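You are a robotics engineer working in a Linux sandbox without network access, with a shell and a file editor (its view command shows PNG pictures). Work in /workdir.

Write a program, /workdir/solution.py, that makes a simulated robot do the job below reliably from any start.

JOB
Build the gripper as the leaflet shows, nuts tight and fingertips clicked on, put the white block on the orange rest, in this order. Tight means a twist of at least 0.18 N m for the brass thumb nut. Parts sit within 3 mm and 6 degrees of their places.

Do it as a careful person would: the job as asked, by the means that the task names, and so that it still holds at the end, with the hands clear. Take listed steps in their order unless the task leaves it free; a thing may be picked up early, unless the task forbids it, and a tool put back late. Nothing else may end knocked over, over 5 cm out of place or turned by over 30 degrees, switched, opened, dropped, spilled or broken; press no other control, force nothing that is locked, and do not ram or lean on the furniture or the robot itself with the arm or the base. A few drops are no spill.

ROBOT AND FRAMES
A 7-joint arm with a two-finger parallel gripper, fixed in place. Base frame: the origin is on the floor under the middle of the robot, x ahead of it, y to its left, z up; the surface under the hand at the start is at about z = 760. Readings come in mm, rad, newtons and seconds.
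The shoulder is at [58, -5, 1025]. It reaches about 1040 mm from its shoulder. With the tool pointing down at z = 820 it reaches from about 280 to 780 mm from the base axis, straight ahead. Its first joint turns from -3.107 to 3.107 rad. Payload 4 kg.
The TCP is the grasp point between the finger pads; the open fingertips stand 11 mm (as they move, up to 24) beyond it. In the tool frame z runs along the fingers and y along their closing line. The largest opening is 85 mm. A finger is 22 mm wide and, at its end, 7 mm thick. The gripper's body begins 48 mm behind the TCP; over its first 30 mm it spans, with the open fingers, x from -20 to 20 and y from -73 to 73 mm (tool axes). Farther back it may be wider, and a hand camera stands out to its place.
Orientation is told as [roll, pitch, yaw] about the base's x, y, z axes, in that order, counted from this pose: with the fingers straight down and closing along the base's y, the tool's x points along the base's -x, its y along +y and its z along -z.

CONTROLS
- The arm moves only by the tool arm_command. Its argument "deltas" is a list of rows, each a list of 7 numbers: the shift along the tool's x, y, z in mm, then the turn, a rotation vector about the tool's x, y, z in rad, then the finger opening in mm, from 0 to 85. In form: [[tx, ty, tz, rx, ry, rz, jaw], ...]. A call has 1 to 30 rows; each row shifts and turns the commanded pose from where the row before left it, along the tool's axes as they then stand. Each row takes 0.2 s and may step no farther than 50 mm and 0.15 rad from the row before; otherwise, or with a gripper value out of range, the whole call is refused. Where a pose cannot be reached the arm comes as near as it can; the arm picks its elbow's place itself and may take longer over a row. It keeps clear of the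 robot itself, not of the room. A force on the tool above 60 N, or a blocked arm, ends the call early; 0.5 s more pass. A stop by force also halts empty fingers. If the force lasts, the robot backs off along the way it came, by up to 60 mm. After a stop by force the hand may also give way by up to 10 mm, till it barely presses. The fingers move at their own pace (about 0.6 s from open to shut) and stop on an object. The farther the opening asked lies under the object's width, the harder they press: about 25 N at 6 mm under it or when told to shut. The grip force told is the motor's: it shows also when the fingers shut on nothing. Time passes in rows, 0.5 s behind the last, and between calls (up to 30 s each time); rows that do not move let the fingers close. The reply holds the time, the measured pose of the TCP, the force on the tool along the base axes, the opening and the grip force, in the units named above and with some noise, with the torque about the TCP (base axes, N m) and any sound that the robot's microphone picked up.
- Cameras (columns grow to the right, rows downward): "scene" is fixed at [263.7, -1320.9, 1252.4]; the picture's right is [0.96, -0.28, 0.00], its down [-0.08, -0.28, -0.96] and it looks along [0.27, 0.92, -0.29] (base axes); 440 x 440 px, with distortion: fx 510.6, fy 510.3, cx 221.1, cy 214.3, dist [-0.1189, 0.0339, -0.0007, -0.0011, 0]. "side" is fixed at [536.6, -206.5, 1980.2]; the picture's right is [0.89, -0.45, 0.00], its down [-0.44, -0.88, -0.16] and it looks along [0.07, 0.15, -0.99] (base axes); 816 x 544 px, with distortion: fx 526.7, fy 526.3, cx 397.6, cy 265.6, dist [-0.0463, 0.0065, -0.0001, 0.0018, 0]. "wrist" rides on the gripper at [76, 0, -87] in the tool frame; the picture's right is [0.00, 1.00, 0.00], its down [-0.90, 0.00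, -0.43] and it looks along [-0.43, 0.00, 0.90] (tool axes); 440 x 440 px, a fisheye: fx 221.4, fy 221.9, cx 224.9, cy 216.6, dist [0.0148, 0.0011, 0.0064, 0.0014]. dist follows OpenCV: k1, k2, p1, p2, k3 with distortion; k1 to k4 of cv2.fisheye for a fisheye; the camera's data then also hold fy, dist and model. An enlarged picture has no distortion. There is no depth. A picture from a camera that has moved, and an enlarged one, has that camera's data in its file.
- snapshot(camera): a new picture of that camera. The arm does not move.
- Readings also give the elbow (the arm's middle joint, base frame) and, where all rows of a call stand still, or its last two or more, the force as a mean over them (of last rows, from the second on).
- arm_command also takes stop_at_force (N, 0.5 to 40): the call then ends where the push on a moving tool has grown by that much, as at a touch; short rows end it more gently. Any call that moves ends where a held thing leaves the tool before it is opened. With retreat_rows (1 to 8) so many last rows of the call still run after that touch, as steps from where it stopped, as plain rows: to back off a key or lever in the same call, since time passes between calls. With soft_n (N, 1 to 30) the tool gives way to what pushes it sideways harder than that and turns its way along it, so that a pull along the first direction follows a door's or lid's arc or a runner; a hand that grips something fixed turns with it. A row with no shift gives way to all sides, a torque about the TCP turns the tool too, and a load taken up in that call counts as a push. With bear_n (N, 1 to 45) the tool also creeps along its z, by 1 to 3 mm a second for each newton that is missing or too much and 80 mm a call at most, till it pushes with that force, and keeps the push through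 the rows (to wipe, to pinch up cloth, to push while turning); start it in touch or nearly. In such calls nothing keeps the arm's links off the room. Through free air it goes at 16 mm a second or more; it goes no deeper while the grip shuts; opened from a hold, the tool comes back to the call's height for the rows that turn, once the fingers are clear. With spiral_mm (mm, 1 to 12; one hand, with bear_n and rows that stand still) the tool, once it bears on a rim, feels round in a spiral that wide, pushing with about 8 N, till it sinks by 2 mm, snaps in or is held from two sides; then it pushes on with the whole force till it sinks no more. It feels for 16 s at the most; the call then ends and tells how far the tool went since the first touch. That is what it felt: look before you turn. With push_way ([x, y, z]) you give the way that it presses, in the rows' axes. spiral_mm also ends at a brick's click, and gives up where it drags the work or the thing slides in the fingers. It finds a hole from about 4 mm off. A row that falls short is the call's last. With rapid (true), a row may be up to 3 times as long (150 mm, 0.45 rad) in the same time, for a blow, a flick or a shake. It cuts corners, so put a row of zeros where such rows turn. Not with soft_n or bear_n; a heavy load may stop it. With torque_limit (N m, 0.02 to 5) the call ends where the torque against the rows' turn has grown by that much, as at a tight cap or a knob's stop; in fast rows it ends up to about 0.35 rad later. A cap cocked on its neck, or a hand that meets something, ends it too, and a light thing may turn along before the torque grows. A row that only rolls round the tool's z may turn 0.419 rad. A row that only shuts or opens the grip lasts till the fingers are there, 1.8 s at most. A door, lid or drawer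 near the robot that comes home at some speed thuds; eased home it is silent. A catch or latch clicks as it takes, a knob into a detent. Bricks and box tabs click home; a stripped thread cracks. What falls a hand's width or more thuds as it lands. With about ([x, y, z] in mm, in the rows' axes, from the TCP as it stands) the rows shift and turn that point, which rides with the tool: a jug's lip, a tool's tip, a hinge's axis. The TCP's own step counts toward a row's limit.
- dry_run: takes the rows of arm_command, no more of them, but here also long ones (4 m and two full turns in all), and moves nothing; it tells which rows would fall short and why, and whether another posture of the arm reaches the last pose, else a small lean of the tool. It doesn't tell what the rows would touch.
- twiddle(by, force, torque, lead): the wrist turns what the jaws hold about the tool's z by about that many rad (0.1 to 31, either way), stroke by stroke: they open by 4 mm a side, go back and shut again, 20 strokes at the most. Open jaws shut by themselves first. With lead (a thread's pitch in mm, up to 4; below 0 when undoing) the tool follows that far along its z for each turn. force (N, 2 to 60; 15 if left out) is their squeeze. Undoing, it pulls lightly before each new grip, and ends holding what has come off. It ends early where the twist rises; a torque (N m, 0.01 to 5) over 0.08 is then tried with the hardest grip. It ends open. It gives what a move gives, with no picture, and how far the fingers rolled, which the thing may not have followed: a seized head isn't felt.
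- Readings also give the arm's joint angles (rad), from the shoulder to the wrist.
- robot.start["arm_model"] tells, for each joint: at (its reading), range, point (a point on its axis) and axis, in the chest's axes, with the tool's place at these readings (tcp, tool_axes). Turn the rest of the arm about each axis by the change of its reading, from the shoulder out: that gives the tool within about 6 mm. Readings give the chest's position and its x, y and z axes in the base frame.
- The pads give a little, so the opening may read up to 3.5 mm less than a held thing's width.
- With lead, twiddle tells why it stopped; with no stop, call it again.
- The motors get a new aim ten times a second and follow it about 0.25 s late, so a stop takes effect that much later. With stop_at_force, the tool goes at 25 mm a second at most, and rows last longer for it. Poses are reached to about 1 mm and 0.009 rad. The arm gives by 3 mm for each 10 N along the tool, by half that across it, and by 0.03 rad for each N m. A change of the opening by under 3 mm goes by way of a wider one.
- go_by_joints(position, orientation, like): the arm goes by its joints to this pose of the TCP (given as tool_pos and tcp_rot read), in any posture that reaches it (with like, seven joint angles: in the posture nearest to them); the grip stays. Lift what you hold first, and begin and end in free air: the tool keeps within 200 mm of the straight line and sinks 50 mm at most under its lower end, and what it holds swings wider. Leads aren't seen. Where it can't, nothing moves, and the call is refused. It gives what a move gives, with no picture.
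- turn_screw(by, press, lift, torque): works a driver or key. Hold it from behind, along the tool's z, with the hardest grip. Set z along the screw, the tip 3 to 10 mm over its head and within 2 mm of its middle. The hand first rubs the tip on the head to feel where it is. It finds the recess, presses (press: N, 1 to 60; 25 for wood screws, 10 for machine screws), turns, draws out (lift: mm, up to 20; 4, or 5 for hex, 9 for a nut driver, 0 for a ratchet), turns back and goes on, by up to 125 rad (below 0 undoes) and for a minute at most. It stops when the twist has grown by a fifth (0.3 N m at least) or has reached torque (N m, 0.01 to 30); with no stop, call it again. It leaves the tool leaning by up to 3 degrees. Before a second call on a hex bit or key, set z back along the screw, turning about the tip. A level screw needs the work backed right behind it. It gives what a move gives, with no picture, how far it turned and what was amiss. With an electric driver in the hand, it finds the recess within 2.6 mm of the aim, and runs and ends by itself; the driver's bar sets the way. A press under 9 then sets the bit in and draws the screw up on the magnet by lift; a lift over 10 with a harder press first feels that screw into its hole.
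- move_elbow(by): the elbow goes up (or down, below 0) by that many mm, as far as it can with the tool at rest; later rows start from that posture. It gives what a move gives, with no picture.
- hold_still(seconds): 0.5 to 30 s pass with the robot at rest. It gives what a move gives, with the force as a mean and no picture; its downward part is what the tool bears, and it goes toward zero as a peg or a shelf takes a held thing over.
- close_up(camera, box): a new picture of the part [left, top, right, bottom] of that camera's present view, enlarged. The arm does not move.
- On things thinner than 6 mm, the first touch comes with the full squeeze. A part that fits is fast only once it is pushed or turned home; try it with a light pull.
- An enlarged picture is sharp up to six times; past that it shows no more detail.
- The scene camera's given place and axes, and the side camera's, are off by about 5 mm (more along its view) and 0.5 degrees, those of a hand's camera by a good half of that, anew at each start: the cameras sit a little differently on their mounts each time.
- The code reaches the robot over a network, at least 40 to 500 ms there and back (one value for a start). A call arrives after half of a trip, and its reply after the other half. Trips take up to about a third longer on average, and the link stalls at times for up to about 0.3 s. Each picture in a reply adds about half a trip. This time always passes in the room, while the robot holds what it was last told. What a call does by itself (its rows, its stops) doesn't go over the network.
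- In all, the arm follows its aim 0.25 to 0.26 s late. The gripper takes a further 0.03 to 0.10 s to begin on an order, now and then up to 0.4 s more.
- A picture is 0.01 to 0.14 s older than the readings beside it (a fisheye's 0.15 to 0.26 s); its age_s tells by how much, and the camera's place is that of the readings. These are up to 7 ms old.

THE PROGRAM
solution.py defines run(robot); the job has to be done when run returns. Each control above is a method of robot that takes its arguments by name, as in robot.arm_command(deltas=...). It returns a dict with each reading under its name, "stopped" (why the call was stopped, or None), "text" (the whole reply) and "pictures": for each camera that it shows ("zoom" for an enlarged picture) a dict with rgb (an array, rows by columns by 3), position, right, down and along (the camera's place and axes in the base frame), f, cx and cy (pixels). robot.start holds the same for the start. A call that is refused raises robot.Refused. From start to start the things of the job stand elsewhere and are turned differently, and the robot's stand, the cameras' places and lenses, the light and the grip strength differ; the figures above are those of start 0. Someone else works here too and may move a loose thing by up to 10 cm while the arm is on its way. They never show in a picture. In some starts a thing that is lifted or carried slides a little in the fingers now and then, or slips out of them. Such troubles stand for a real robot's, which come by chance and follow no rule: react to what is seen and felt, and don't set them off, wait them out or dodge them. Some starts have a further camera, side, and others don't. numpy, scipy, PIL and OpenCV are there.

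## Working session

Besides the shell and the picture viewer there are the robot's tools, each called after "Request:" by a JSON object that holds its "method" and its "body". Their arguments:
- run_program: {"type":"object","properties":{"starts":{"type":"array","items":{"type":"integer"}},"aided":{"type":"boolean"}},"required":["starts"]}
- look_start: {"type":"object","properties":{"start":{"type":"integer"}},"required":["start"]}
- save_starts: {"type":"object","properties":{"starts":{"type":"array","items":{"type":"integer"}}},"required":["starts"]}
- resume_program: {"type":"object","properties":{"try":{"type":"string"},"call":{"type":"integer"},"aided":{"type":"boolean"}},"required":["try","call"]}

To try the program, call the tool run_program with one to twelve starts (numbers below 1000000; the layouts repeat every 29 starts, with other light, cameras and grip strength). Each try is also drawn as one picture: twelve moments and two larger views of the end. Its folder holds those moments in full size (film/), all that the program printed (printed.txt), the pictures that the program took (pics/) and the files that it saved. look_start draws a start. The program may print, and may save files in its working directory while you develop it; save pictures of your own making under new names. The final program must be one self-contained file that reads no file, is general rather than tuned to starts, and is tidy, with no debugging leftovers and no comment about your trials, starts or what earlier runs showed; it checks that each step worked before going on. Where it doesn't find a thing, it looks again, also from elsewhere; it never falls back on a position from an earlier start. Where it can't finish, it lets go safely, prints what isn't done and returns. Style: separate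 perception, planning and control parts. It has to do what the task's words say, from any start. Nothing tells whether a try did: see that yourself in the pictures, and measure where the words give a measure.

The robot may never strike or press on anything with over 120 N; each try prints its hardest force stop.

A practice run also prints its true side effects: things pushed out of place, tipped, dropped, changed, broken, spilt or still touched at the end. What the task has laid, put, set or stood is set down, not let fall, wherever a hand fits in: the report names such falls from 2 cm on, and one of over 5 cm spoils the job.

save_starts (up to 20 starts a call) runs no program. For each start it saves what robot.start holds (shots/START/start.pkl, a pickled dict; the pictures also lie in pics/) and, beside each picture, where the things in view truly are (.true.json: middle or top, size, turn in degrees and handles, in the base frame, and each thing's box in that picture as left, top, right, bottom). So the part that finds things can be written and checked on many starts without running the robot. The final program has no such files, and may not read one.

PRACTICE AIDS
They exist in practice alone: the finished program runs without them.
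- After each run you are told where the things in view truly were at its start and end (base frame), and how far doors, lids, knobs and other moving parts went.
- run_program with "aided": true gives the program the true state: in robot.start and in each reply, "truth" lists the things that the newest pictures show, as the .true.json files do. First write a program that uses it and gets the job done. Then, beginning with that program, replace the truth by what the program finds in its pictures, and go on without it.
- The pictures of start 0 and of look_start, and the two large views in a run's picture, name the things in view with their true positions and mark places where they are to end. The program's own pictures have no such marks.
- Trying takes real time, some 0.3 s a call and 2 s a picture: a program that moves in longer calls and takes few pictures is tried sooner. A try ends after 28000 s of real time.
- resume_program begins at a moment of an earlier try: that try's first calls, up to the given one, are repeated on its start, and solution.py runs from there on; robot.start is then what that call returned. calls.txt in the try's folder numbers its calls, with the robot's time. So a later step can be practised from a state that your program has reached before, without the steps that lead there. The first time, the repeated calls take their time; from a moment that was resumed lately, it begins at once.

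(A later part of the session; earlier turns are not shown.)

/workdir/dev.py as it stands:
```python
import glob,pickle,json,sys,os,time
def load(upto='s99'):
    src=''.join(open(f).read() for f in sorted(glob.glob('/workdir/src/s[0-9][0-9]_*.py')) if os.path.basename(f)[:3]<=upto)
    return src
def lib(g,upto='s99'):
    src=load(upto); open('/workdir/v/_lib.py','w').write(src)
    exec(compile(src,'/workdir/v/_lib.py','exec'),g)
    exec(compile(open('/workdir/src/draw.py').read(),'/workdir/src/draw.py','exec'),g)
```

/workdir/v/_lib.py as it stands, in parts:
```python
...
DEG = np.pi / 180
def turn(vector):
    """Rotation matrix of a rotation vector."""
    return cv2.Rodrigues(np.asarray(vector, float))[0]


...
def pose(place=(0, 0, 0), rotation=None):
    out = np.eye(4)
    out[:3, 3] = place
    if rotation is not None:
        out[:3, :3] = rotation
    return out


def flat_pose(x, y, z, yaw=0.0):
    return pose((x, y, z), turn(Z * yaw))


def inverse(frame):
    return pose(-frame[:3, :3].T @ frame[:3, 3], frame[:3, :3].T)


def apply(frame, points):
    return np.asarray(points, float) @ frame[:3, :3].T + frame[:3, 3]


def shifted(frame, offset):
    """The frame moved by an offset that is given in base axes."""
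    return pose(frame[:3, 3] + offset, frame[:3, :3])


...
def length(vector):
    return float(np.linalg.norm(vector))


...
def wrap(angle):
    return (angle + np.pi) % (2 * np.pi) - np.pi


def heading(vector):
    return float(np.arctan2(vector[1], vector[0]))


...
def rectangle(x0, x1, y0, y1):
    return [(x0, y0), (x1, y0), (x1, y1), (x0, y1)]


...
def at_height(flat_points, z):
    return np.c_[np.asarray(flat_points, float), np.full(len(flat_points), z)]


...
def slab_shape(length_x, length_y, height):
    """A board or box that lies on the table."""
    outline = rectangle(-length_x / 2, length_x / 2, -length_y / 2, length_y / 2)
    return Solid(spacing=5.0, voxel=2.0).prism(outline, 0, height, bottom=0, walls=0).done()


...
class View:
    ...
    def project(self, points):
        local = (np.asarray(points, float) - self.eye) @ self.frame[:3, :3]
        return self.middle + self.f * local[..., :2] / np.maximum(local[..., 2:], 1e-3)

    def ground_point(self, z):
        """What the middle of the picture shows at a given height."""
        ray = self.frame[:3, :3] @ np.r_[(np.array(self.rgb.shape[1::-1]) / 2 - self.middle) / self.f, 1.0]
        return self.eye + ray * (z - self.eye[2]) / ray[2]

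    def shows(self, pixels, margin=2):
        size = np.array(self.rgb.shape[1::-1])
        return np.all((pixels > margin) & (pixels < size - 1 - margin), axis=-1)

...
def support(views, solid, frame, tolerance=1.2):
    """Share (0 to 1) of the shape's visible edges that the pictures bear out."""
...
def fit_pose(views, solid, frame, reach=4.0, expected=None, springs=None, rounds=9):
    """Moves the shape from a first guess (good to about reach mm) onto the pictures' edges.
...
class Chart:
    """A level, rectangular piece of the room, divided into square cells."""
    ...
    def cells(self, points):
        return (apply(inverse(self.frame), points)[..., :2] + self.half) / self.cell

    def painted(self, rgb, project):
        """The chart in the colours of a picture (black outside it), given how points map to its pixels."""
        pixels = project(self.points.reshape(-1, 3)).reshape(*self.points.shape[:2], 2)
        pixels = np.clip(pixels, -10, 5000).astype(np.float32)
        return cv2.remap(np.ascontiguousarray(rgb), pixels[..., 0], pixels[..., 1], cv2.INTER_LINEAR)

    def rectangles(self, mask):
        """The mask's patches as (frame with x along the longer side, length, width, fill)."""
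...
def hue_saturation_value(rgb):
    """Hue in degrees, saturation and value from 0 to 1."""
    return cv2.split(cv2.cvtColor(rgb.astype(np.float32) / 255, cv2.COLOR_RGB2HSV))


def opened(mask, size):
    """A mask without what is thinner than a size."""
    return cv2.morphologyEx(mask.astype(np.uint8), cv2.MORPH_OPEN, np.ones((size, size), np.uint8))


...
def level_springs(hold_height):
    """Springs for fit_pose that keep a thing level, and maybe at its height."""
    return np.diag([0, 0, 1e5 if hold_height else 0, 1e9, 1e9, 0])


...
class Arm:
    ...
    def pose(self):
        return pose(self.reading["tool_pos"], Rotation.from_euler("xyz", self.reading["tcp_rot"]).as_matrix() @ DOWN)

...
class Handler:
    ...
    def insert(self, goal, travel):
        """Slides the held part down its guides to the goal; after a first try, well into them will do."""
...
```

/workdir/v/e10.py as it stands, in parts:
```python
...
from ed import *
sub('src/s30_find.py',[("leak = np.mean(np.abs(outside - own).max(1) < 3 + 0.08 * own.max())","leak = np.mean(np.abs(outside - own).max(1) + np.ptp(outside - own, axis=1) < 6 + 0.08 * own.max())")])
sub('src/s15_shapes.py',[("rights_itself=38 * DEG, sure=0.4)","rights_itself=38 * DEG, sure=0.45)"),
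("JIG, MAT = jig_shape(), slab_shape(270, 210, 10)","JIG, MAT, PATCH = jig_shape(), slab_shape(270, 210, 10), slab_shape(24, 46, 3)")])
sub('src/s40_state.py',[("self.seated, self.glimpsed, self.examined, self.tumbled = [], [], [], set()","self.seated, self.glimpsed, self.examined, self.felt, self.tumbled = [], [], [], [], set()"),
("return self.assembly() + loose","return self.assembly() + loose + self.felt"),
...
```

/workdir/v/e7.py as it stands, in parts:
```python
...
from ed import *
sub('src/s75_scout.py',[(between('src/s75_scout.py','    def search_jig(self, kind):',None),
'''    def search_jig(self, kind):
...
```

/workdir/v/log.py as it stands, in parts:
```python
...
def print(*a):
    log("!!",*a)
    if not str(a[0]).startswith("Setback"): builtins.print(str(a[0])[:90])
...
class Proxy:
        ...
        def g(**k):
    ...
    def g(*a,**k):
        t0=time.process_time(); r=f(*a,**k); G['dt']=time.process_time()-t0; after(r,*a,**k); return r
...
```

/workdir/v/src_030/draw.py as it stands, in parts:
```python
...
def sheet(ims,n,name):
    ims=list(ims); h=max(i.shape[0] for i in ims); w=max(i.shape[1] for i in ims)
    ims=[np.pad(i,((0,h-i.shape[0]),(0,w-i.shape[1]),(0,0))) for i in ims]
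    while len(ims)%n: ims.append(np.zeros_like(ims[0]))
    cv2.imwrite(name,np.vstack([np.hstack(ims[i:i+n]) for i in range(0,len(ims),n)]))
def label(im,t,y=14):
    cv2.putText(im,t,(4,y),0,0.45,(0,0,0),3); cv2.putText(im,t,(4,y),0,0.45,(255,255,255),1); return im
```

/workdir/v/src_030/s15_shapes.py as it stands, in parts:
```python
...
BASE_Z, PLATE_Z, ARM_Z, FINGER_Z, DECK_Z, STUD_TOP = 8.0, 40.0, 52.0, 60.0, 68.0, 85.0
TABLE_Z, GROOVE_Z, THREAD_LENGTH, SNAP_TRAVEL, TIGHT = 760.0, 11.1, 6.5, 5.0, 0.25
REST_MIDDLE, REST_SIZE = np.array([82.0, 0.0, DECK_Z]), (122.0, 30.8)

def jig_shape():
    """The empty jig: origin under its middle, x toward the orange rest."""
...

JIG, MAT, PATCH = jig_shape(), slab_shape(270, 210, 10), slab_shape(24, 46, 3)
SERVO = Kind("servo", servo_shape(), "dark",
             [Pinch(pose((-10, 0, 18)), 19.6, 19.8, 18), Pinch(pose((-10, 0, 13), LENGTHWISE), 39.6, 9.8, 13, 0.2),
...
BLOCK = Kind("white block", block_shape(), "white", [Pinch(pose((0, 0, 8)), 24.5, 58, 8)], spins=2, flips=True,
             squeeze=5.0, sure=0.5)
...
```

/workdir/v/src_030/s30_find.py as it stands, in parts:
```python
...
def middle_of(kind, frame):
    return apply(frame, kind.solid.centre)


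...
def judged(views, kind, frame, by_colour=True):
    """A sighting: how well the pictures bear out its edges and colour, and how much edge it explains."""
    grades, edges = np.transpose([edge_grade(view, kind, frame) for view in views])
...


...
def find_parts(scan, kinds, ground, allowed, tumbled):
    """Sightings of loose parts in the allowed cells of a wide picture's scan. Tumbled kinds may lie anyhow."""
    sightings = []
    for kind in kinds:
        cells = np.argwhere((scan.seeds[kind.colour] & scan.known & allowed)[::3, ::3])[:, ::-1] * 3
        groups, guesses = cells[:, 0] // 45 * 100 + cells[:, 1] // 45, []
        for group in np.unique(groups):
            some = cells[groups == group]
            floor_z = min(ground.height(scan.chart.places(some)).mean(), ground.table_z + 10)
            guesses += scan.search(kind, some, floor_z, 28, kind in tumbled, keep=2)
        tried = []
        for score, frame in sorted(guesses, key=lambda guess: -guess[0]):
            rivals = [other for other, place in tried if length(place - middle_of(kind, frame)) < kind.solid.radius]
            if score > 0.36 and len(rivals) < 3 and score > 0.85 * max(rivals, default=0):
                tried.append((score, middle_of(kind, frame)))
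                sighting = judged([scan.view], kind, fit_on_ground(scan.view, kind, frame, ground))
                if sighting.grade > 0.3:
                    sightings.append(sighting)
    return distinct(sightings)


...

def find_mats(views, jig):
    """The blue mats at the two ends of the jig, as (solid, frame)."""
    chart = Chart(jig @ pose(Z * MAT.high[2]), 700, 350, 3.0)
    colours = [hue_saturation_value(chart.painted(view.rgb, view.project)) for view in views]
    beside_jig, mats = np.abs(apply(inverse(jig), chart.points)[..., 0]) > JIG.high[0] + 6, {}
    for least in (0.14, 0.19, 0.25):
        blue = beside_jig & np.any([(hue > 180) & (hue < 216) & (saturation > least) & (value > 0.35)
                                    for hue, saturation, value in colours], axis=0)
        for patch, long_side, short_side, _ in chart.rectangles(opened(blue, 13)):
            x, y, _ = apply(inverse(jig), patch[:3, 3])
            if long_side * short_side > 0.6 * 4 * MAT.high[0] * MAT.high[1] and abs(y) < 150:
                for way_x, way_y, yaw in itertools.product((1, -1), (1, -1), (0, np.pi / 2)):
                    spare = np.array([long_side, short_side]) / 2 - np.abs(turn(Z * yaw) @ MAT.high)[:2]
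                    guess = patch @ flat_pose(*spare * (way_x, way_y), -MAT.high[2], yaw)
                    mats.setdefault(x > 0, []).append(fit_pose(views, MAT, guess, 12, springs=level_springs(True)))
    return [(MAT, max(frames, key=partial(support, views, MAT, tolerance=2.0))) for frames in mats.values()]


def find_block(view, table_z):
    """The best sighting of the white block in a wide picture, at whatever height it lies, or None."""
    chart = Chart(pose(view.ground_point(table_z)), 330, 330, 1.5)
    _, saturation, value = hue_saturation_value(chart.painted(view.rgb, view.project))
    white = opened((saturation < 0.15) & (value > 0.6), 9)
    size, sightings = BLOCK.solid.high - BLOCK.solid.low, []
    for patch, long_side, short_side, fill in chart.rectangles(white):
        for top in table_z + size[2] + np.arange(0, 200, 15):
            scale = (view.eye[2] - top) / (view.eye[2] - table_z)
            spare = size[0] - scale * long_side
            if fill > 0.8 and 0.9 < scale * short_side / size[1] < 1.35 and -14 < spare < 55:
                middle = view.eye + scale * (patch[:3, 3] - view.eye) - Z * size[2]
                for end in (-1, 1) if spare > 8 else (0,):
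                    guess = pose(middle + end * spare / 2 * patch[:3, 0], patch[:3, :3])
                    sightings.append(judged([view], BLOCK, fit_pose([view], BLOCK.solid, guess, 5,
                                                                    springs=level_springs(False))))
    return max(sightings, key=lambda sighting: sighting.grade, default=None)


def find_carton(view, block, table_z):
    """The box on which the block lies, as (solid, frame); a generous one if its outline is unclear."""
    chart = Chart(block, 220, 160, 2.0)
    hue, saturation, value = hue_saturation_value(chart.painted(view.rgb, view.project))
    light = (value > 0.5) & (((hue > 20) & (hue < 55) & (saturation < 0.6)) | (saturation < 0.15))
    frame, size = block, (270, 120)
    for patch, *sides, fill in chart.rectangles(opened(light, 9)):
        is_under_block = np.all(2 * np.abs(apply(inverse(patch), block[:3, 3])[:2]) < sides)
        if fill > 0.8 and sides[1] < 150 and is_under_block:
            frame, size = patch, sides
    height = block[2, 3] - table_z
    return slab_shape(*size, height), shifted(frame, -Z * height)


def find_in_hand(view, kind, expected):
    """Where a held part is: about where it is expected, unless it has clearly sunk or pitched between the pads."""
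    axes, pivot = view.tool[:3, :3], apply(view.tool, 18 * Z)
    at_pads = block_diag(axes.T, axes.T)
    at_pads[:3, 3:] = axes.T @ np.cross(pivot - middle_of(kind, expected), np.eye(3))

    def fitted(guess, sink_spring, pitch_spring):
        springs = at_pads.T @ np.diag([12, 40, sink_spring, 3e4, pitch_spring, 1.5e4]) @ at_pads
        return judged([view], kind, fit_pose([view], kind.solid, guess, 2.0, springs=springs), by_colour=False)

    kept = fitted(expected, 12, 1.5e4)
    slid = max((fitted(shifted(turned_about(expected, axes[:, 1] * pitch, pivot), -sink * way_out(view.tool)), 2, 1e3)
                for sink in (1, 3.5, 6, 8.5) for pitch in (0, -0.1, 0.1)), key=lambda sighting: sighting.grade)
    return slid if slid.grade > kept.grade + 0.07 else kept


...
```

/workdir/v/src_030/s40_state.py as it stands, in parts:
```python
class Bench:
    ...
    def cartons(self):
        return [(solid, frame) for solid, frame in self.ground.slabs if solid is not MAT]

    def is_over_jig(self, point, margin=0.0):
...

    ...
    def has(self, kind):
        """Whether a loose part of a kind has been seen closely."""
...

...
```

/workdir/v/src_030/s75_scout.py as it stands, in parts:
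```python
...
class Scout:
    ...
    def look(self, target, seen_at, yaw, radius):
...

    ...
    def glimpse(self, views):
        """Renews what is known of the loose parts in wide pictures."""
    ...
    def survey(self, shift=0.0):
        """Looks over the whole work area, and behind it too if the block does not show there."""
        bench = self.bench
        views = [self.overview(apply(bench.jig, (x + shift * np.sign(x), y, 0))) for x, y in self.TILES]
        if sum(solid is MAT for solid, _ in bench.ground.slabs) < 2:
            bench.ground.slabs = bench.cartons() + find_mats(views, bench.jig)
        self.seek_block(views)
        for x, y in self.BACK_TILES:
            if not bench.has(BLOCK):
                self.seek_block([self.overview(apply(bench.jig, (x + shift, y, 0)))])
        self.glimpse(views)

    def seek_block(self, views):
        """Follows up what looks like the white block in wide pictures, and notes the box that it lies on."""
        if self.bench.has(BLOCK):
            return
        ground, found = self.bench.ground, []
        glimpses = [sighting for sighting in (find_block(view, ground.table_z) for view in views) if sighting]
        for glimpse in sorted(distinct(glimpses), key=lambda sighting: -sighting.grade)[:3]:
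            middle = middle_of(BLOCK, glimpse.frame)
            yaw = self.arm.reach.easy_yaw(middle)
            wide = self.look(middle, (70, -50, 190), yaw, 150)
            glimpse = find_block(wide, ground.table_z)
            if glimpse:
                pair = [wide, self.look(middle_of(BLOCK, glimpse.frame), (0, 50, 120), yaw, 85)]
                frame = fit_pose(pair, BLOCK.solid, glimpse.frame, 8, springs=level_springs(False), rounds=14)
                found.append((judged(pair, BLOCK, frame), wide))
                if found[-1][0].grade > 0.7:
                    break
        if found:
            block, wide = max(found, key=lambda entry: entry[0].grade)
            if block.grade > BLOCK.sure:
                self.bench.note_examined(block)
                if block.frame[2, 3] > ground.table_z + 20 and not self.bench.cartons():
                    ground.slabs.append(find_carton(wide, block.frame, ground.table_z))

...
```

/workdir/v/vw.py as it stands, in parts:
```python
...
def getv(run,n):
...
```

View /workdir/v/a.png

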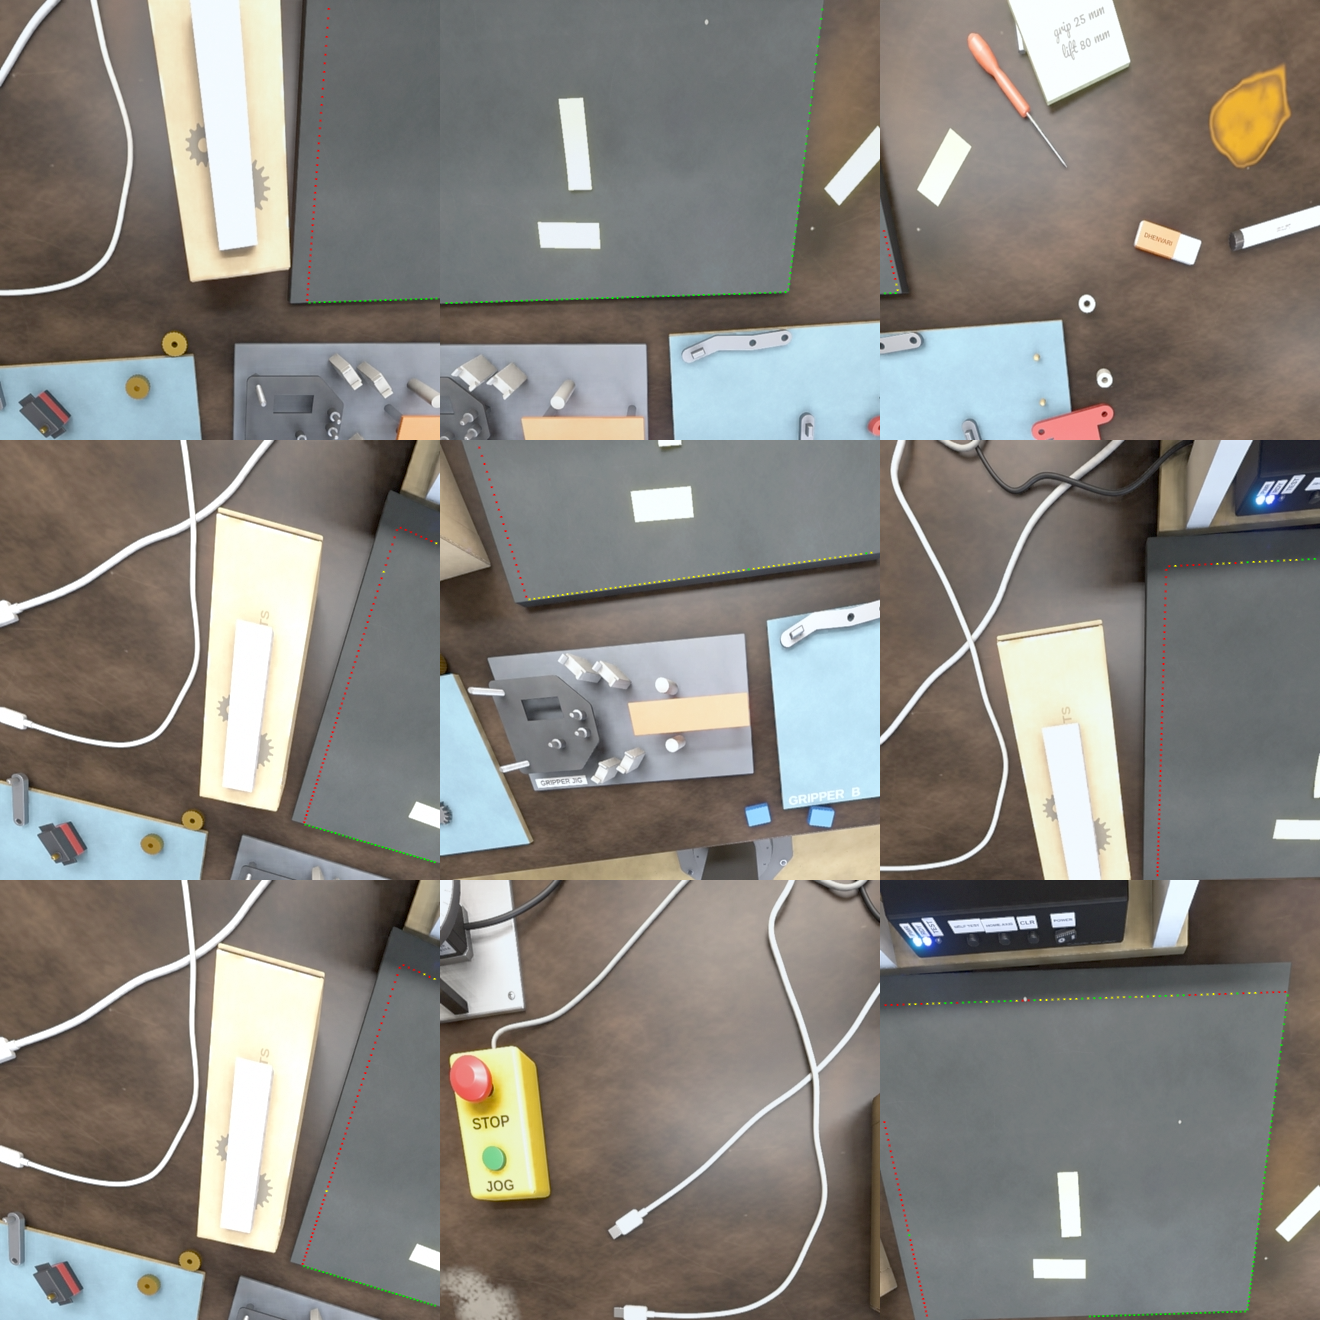

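```bash
cd /workdir; cat > v/n5.py <<'E'
from vw import *
r='030_start39'; vs=[getv(r,n) for n in (10,11,12,15,16,18,19,20,21)]; jig=vs[0].B.jig
def best(views,size,guess,free=False):
    s=slab_shape(*size); f=guess
    for reach in (14,6,3): f=fit_pose(views,s,f,reach,springs=level_springs(not free))
    return support(views,s,f,1.2),f,s
for h in (16,17,18):
    o=[]
    for L,W in itertools.product((370,372,374,376),(308,312,316,320)):
        s,f,_=best(vs,(L,W,h),jig@flat_pose(100,122+W/2,0,2*DEG)); o.append('%.2f'%s)
    print(h,' '.join(o))
res={}
for r in ('030_start33','030_start41','030_start44','030_start46'):
    vs=[getv(r,n) for n in (10,15,16)]; S=pickle.load(open('/workdir/runs/'+r+'/state0.pkl','rb'))
    for v in vs: v.blockers=v.blockers[-1:]
    h,f=[(h,f) for h,f in S['slabs'] if h is not None][0]
    for size in itertools.product((188,190,192,194),(68,70,72),(114,115,116)):
        res.setdefault(size,[]).append(best(vs,size,f)[0])
for k in sorted(res,key=lambda k:-np.mean(res[k]))[:8]: print(k,np.round(res[k],2).tolist())
E
./py v/n5.py
```

```text
16 0.59 0.70 0.63 0.61 0.58 0.69 0.62 0.60 0.59 0.70 0.63 0.61 0.68 0.78 0.72 0.70
17 0.61 0.68 0.65 0.62 0.60 0.67 0.65 0.62 0.61 0.68 0.66 0.63 0.71 0.78 0.76 0.73
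18 0.60 0.64 0.64 0.61 0.59 0.64 0.64 0.61 0.61 0.66 0.66 0.63 0.71 0.75 0.76 0.73
(192, 70, 116) [0.75, 0.83, 0.82, 0.74]
(194, 72, 114) [0.77, 0.74, 0.8, 0.81]
(194, 70, 116) [0.76, 0.82, 0.81, 0.72]
(192, 72, 114) [0.74, 0.72, 0.8, 0.79]
(190, 70, 116) [0.72, 0.8, 0.77, 0.71]
(190, 72, 114) [0.73, 0.68, 0.74, 0.78]
(188, 70, 116) [0.7, 0.79, 0.75, 0.69]
(192, 72, 115) [0.68, 0.73, 0.72, 0.78]
```

```bash
cd /workdir; cat > v/p1.py <<'E'
import sys; sys.path.insert(0,'/workdir/v'); from ed import *
sub('src/s15_shapes.py',[
("JIG, MAT, PATCH = jig_shape(), slab_shape(270, 210, 10), slab_shape(24, 46, 3)\n",
 "JIG, MAT, BOARD, PATCH = jig_shape(), slab_shape(270, 210, 10), slab_shape(377, 312, 17), slab_shape(24, 46, 3)\n"),
("REST_MIDDLE, REST_SIZE = np.array([82.0, 0.0, DECK_Z]), (122.0, 30.8)","REST_MIDDLE, REST_SIZE, CARTON_SIZE = np.array([82.0, 0.0, DECK_Z]), (122.0, 30.8), (193.0, 71.0)")])
s=open('src/s30_find.py').read()
a=s.index('def find_mats'); b=s.index('def find_block')
s=s[:a]+'''def fit_slabs(views, solid, chart, mask):
    """Fits of a mat or board to the large patches of a mask, which may show only a part of it."""
    frames = []
    for patch, long_side, short_side, _ in chart.rectangles(opened(mask, 13)):
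        if long_side * short_side > 1.8 * solid.high[0] * solid.high[1]:
            for way_x, way_y, yaw in itertools.product((1, -1), (1, -1), (0, np.pi / 2)):
                spare = np.array([long_side, short_side]) / 2 - np.abs(turn(Z * yaw) @ solid.high)[:2]
                guess = patch @ flat_pose(*spare * (way_x, way_y), -solid.high[2], yaw)
                frames.append(fit_pose(views, solid, guess, 12, springs=level_springs(True)))
    return frames


def find_mats(views, jig):
    """The blue mats at the two ends of the jig, as (solid, frame)."""
    chart = Chart(jig @ pose(Z * MAT.high[2]), 700, 350, 3.0)
    colours = [hue_saturation_value(chart.painted(view.rgb, view.project)) for view in views]
    beside_jig, mats = np.abs(apply(inverse(jig), chart.points)[..., 0]) > JIG.high[0] + 6, {}
    for least in (0.14, 0.19, 0.25):
        blue = np.any([(hue > 180) & (hue < 216) & (saturation > least) & (value > 0.35)
                       for hue, saturation, value in colours], axis=0)
        for frame in fit_slabs(views, MAT, chart, blue & beside_jig):
            x, y, _ = apply(inverse(jig), frame[:3, 3])
            if abs(y) < 150:
                mats.setdefault(x > 0, []).append(frame)
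    return [(MAT, max(frames, key=partial(support, views, MAT, tolerance=2.0))) for frames in mats.values()]


def find_board(views, jig):
    """The dark board behind the jig, as a list of one (solid, frame), or an empty one."""
    chart = Chart(jig @ pose((0, JIG.high[1] + 200, BOARD.high[2])), 500, 195, 3.0)
    colours = [cv2.blur(chart.painted(view.rgb, view.project), (3, 3)).astype(float) for view in views]
    frames = []
    for warmest in (-0.04, 0.02, 0.08, 0.14):
        dark = np.any([(rgb[..., 0] - rgb[..., 1] < warmest * rgb[..., 1]) & (rgb.min(2) > 8) & (rgb.max(2) < 150)
                       for rgb in colours], axis=0)
        frames += fit_slabs(views, BOARD, chart, dark)
    grades = [support(views, BOARD, frame, tolerance=2.0) for frame in frames]
    return [(BOARD, frames[np.argmax(grades)])] if max(grades, default=0) > 0.4 else []


'''+s[b:]
a=s.index('def find_carton'); b=s.index('def find_in_hand')
s=s[:a]+'''def find_carton(views, block, table_z):
    """The box on which the block lies, as (solid, frame)."""
    height = block[2, 3] - table_z
    carton = slab_shape(*CARTON_SIZE, height)
    frames = [fit_pose(views, carton, shifted(block @ flat_pose(x, y, 0, yaw * DEG), -height * Z), 10,
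                       springs=level_springs(True))
              for x, y, yaw in itertools.product((-36, -18, 0, 18, 36), (-8, 8), (-8, 0, 8))]
    return carton, max(frames, key=partial(support, views, carton))


'''+s[b:]
open('src/s30_find.py','w').write(s)
sub('src/s30_find.py',[
("""    white = opened((saturation < 0.15) & (value > 0.6), 9)
    size, sightings = BLOCK.solid.high - BLOCK.solid.low, []
    for patch, long_side, short_side, fill in chart.rectangles(white):
""","""    patches = [entry for most in (0.15, 0.05) for entry in chart.rectangles(opened((saturation < most) & (value > 0.6), 9))]
    size, sightings = BLOCK.solid.high - BLOCK.solid.low, []
    for patch, long_side, short_side, fill in patches:
"""),
("ground.table_z + 10)\n","ground.table_z + BOARD.high[2])\n"),
])
sub('src/s40_state.py',[("if solid is not MAT]","if solid not in (MAT, BOARD)]")])
sub('src/s75_scout.py',[
("bench.cartons() + find_mats(views, bench.jig)","bench.cartons() + find_mats(views, bench.jig) + find_board(views, bench.jig)"),
("""        glimpses = [sighting for sighting in (find_block(view, ground.table_z) for view in views) if sighting]
""","""        glimpses = [sighting for sighting in (find_block(view, ground.table_z) for view in views)
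                    if sighting and not self.bench.is_over_jig(sighting.frame[:3, 3])]
"""),
("""            glimpse = find_block(wide, ground.table_z)
            if glimpse:
                pair = [wide, self.look(middle_of(BLOCK, glimpse.frame), (0, 50, 120), yaw, 85)]
                frame = fit_pose(pair, BLOCK.solid, glimpse.frame, 8, springs=level_springs(False), rounds=14)
                found.append((judged(pair, BLOCK, frame), wide))
                if found[-1][0].grade > 0.7:
                    break
""","""            glimpse = find_block(wide, ground.table_z) or glimpse
            pair = [wide, self.look(middle_of(BLOCK, glimpse.frame), (0, 50, 120), yaw, 85)]
            frame = fit_pose(pair, BLOCK.solid, glimpse.frame, 8, springs=level_springs(False), rounds=14)
            found.append((judged(pair, BLOCK, frame), pair))
            if found[-1][0].grade > 0.7:
                break
"""),
("block, wide = max(found","block, pair = max(found"),
("find_carton(wide, block.frame","find_carton(views + pair, block.frame"),
])
E
python v/p1.py
cat > v/n6.py <<'E'
from vw import *
ims=[]
runs=sorted(glob.glob('/workdir/runs/030_*'))+sorted(glob.glob('/workdir/runs/029_*'))+sorted(glob.glob('/workdir/runs/028_*'))+sorted(glob.glob('/workdir/runs/027_*'))
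for run in runs[int(sys.argv[1])::2]:
    r=os.path.basename(run); S=pickle.load(open(run+'/state0.pkl','rb')); jig=S['jig']
    vs=[getv(r,n) for n in range(7,15)]; t0=time.time(); b=find_board(vs,jig); o=''
    if b: f=inverse(jig)@b[0][1]; o='board %s %.1f s%.2f'%(f[:2,3],wrap(2*heading(f[:3,0]))/2/DEG,support(vs,BOARD,b[0][1],2.0))
    m=find_mats(vs,jig); old=[f for h,f in S['slabs'] if h is None]
    o+=' mats %s'%[round(min(length(f[:3,3]-g[:3,3]) for _,g in m),1) for f in old]
    blk=[s for s in S['examined'] if s[0]=='white block']; t1=time.time()
    if blk:
        ns=[n for n in range(15,26) if getv(r,n).B.has(BLOCK)][0]
        pair=[getv(r,ns-2),getv(r,ns-1)]; sol,f=find_carton(vs+pair,blk[0][1],S['tz']); d=inverse(f)@blk[0][1]
        o+=' carton %s %.1f s%.2f'%(d[:2,3],wrap(2*heading(d[:3,0]))/2/DEG,support(vs+pair,sol,f))
        s=find_block(pair[0],S['tz']); o+=' wide %s'%(s and round(s.grade,2))
    print(r,o,'%.0f+%.0fs'%(t1-t0,time.time()-t1),flush=True)
E
(./py v/n6.py 0 > v/o0.txt 2>&1 & ./py v/n6.py 1 > v/o1.txt 2>&1; wait); sort v/o0.txt v/o1.txt
```

```text
                                           ~~~~^^^^^^^^^^^^^^^^^^^^^^^^
    r=os.path.basename(run); S=pickle.load(open(run+'/state0.pkl','rb')); jig=S['jig']
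  File "/workdir/v/n6.py", line 5, in <module>
027_start13 board [116.2 269.6] -1.9 s0.88 mats [0.0, 0.0] carton [-20.5   0.3] 0.3 s0.86 wide 0.74 3+1s
027_start15 board [116.1 268.8] -1.9 s0.83 mats [0.0, 0.0] carton [-20.4   0.3] 0.3 s0.88 wide 0.76 3+1s
027_start18 board [ 95.8 295.3] 2.5 s0.89 mats [0.0, 0.0] carton [-20.    0.4] 0.2 s0.89 wide 0.74 3+1s
027_start23 board [116.3 269.2] -1.9 s0.88 mats [0.0, 0.0] carton [-20.    0.3] 0.3 s0.85 wide 0.77 3+1s
027_start25 board [116.2 269.4] -1.8 s0.89 mats [0.0, 0.0] carton [-20.3   0.4] 0.3 s0.87 wide 0.75 4+3s
027_start28 board [129.6 276.4] -4.1 s0.90 mats [0.0, 26.5] carton [-20.6   0.2] 0.3 s0.80 wide 0.79 6+3s
029_start0 board [112.4 330.9] -1.7 s0.62 mats [0.0, 0.0] carton [-20.2   0.3] 0.3 s0.87 wide 0.82 5+2s
029_start1 board [116.5 269.2] -1.9 s0.89 mats [0.0, 0.0] carton [-20.2   0.4] 0.3 s0.88 wide 0.8 5+2s
029_start17 board [111.5 266.5] 0.3 s0.77 mats [0.1, 0.0] carton [-20.2   0.3] 0.2 s0.89 wide 0.74 4+2s
029_start2  mats [0.0, 0.0] carton [-19.8   0.4] 0.3 s0.74 wide 0.76 4+2s
029_start26 board [117.6 348.3] -2.2 s0.64 mats [0.0, 0.0] carton [-20.5   0.3] 0.2 s0.85 wide 0.77 3+2s
029_start27 board [115.5 262.4] -0.7 s0.88 mats [0.0, 0.0] carton [-20.1   0.3] 0.3 s0.81 wide 0.74 5+2s
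029_start28 board [129.8 276.6] -4.1 s0.90 mats [0.0, 0.0] carton [-20.4   0.3] 0.2 s0.86 wide 0.79 5+2s
029_start3 board [133.2 255. ] -4.1 s0.84 mats [0.0, 0.0] carton [-20.3   0.3] 0.3 s0.87 wide 0.78 5+1s
029_start5 board [126.1 257.6] -2.6 s0.85 mats [0.0, 0.0] carton [-19.7   0.4] 0.3 s0.86 wide 0.76 3+2s
029_start6 board [115.9 269.4] -1.9 s0.87 mats [0.0, 0.0] carton [-20.    0.2] 0.3 s0.88 wide 0.73 2+1s
029_start7 board [117.1 267.8] -2.0 s0.89 mats [0.0, 0.0] carton [-20.5   0.2] 0.3 s0.85 wide 0.82 4+2s
029_start9 board [116.8 269.4] -1.9 s0.90 mats [0.0, 0.0] carton [-20.5   0.3] 0.3 s0.89 wide 0.78 3+1s
030_start33 board [120.9 290.7] -0.8 s0.84 mats [0.0, 0.0] carton [-19.8   0.4] 0.3 s0.86 wide 0.84 4+2s
030_start35 board [116.6 269.4] -1.9 s0.88 mats [0.0, 0.0] carton [-20.    0.3] 0.3 s0.90 wide 0.77 3+1s
030_start37 board [ 77.2 287.6] 4.2 s0.90 mats [0.0] carton [-20.2   0.3] 0.2 s0.88 wide 0.75 2+2s
030_start39 board [ 93.7 279.1] 1.5 s0.90 mats [0.0, 0.0] 4+0s
030_start40 board [116.2 269.5] -1.8 s0.90 mats [0.0, 0.0] carton [-28.9  -8.3] 9.8 s0.88 wide 0.8 4+2s
030_start41 board [108.7 268. ] -3.7 s0.90 mats [0.0, 0.0] carton [-20.6   0.2] 0.2 s0.85 wide 0.76 3+2s
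030_start42 board [115.6 269.3] -1.8 s0.90 mats [0.0, 0.0] carton [-20.3   0.3] 0.2 s0.81 wide 0.78 5+2s
030_start43 board [116.2 269.3] -1.9 s0.87 mats [0.0, 0.0] carton [-19.9   0.4] 0.3 s0.84 wide 0.71 5+2s
030_start44 board [117.3 269.3] -1.9 s0.83 mats [0.0, 0.0] carton [-19.9   0.4] 0.2 s0.88 wide 0.78 3+2s
030_start45 board [108.6 272.6] -0.6 s0.82 mats [0.0, 0.0] carton [31.5 -4.4] 1.7 s0.80 wide 0.71 4+2s
030_start46 board [112.1 266.4] 0.3 s0.75 mats [0.0, 0.0] carton [-20.2   0.4] 0.3 s0.86 wide 0.73 4+2s
030_start47 board [ 95.7 294.6] 2.4 s0.87 mats [0.0, 0.0] carton [-20.2   0.3] 0.3 s0.88 wide 0.76 4+2s
FileNotFoundError: [Errno 2] No such file or directory: '/workdir/runs/028_start26/state0.pkl'
Traceback (most recent call last):
```

```bash
cd /workdir; cat > v/n7.py <<'E'
from vw import *
ims=[]
for r in sys.argv[1:]:
    S=pickle.load(open('/workdir/runs/'+r+'/state0.pkl','rb')); jig=S['jig']
    ch=Chart(jig@pose((0,100,12)),640,340,2.0); im=np.zeros(ch.points.shape,np.uint8); best=np.full(ch.points.shape[:2],1e9)
    vs=[getv(r,n) for n in range(7,15)]
    for v in vs:
        p=ch.painted(v.rgb,v.project); ok=v.shows(v.project(ch.points),2); d=np.linalg.norm(ch.points-v.ground_point(770),axis=2)
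        m=ok&(d<best); im[m]=p[m]; best[m]=d[m]
    for s,f in find_mats(vs,jig)+find_board(vs,jig):
        c=ch.cells(apply(f,at_height(rectangle(-s.high[0],s.high[0],-s.high[1],s.high[1]),0)))
        cv2.polylines(im,[np.rint(c).astype(np.int32)],True,(0,255,0),1)
    ims.append(label(np.ascontiguousarray(im[::-1,:,::-1]),r))
sheet(ims,2,'v/a.png')
E
./py v/n7.py 029_start0 029_start2 029_start26 030_start37 027_start28 030_start46
```

```text
(no output)
```

View /workdir/v/a.png

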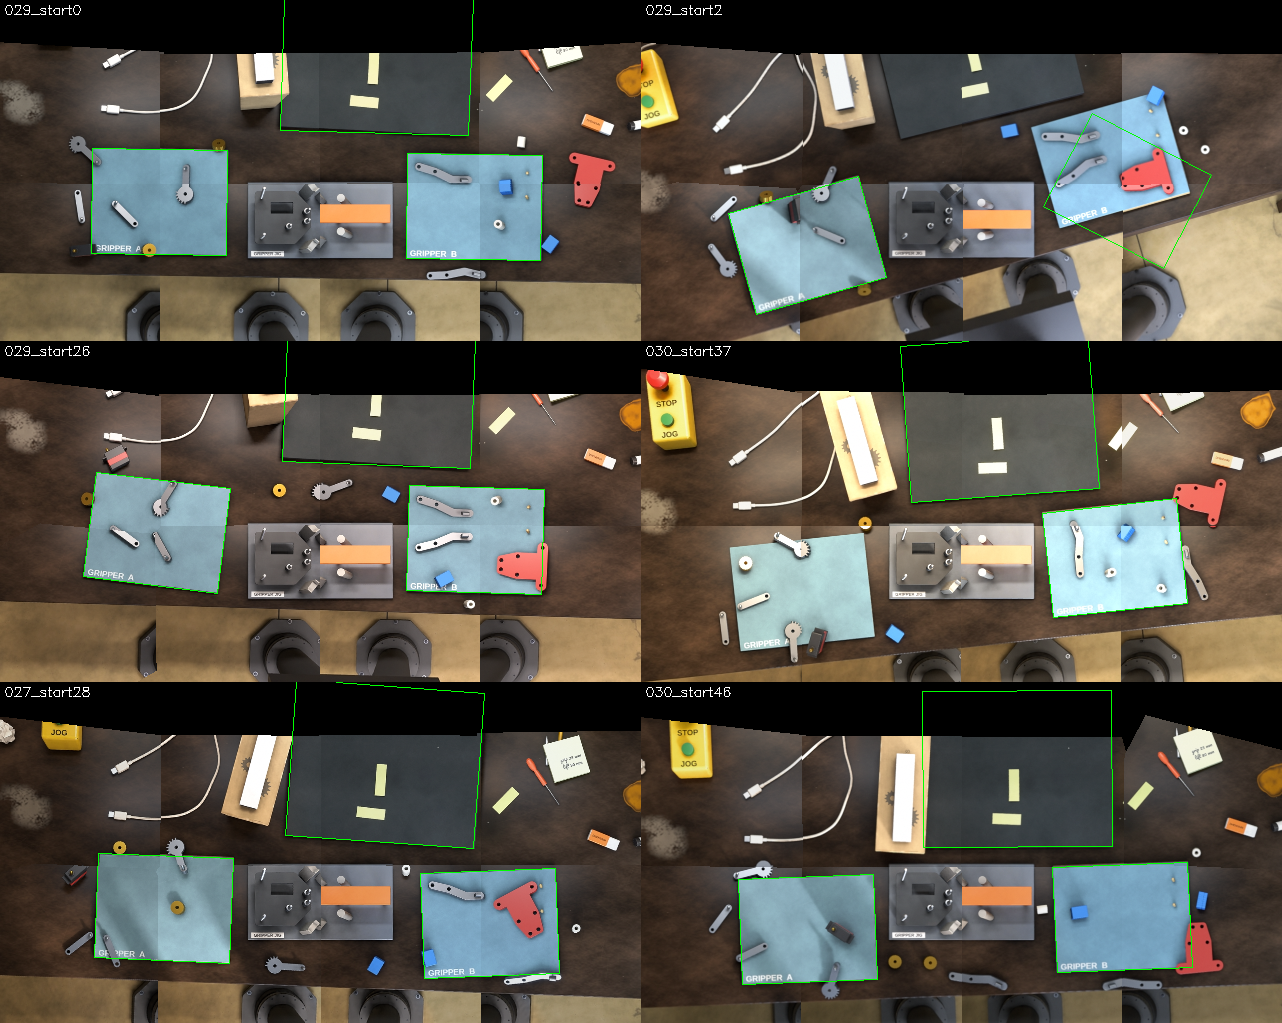

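```bash
cd /workdir; cat > v/n8.py <<'E'
from vw import *
ims=[]
for r in sys.argv[1:]:
    S=pickle.load(open('/workdir/runs/'+r+'/state0.pkl','rb')); jig=S['jig']
    views=[getv(r,n) for n in range(7,15)]
    chart = Chart(jig @ pose(Z * MAT.high[2]), 700, 350, 3.0)
    colours = [hue_saturation_value(chart.painted(view.rgb, view.project)) for view in views]
    beside_jig = np.abs(apply(inverse(jig), chart.points)[..., 0]) > JIG.high[0] + 6
    for x in (-330,330):
        c=np.rint(chart.cells(apply(jig,(x,0,10)))).astype(int)
        print(r,x,[np.round([h[c[1],c[0]],s[c[1],c[0]],v[c[1],c[0]]],2).tolist() for h,s,v in colours if v[c[1],c[0]]>0])
    for least in (0.14, 0.19, 0.25):
        blue = np.any([(hue > 180) & (hue < 216) & (saturation > least) & (value > 0.35) for hue, saturation, value in colours], axis=0)
        ims.append(np.dstack([((blue&beside_jig)*100+opened(blue&beside_jig,13)*155).astype(np.uint8)[::-1]]*3).copy())
        print(least,[(apply(inverse(jig),f[:3,3])[:2].round().tolist(),round(support(views,MAT,f,2.0),2)) for f in fit_slabs(views,MAT,chart,blue&beside_jig)])
sheet(ims,3,'v/a.png')
E
./py v/n8.py 029_start2 030_start37 | sed 's/np.float64//g' | cut -c1-700
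```

```text
029_start2 -330 [[0.4399999976158142, 0.6399999856948853, 0.8299999833106995], [220.0, 0.17000000178813934, 0.20999999344348907], [220.0, 0.09000000357627869, 0.25999999046325684], [1.5099999904632568, 0.6899999976158142, 0.6700000166893005]]
029_start2 330 [[350.0, 0.09000000357627869, 0.27000001072883606], [23.329999923706055, 0.2800000011920929, 0.25], [26.25, 0.1899999976158142, 0.33000001311302185], [25.260000228881836, 0.25999999046325684, 0.28999999165534973]]
0.14 [([315.0, 115.0], (0.1)), ([345.0, 137.0], (0.08)), ([282.0, 126.0], (0.09)), ([262.0, 166.0], (0.05)), ([310.0, 112.0], (0.1)), ([329.0, 74.0], (0.1)), ([281.0, 121.0], (0.1)), ([246.0, 96.0], (0.08)), ([-308.0, -50.0], (0.83)), ([-271.0, -70.0], (0.39)), ([-308.0, -50.0], (0.83)), ([-287.0, -13.0], (0.45)), ([-308.0, -50.0], (0.83)), ([-329.0, -87.0], (0.38)), ([-308.0, -50.0], (0.83)), ([-345.0, -30.0], (0.44))]
0.19 [([317.0, 116.0], (0.1)), ([350.0, 135.0], (0.08)), ([282.0, 128.0], (0.09)), ([260.0, 173.0], (0.05)), ([313.0, 108.0], (0.1)), ([333.0, 58.0], (0.11)), ([279.0, 123.0], (0.09)), ([230.0, 109.0], (0.07)), ([-308.0, -50.0], (0.83)), ([-271.0, -70.0], (0.39)), ([-308.0, -50.0], (0.83)), ([-287.0, -13.0], (0.45)), ([-308.0, -50.0], (0.83)), ([-329.0, -87.0], (0.38)), ([-308.0, -50.0], (0.83)), ([-345.0, -30.0], (0.44))]
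0.25 [([316.0, 116.0], (0.1)), ([350.0, 135.0], (0.08)), ([282.0, 128.0], (0.09)), ([260.0, 173.0], (0.05)), ([313.0, 108.0], (0.1)), ([331.0, 64.0], (0.09)), ([279.0, 123.0], (0.09)), ([230.0, 109.0], (0.07))]
030_start37 -330 [[178.17999267578125, 0.17000000178813934, 0.7799999713897705], [178.05999755859375, 0.15000000596046448, 0.7900000214576721], [177.86000061035156, 0.1599999964237213, 0.6800000071525574], [178.0, 0.1599999964237213, 0.7099999785423279]]
030_start37 330 [[193.92999267578125, 0.23999999463558197, 0.9200000166893005], [192.22000122070312, 0.23999999463558197, 0.8700000047683716], [194.47999572753906, 0.23999999463558197, 0.9599999785423279], [193.0, 0.23999999463558197, 0.9900000095367432]]
0.14 [([307.0, 7.0], (0.91)), ([340.0, -19.0], (0.49)), ([307.0, 7.0], (0.91)), ([334.0, 40.0], (0.54)), ([307.0, 7.0], (0.91)), ([280.0, -26.0], (0.42)), ([307.0, 7.0], (0.91)), ([274.0, 33.0], (0.44))]
0.19 [([307.0, 7.0], (0.91)), ([340.0, -19.0], (0.49)), ([307.0, 7.0], (0.91)), ([334.0, 40.0], (0.54)), ([307.0, 7.0], (0.91)), ([280.0, -26.0], (0.42)), ([307.0, 7.0], (0.91)), ([274.0, 33.0], (0.44))]
0.25 []
```

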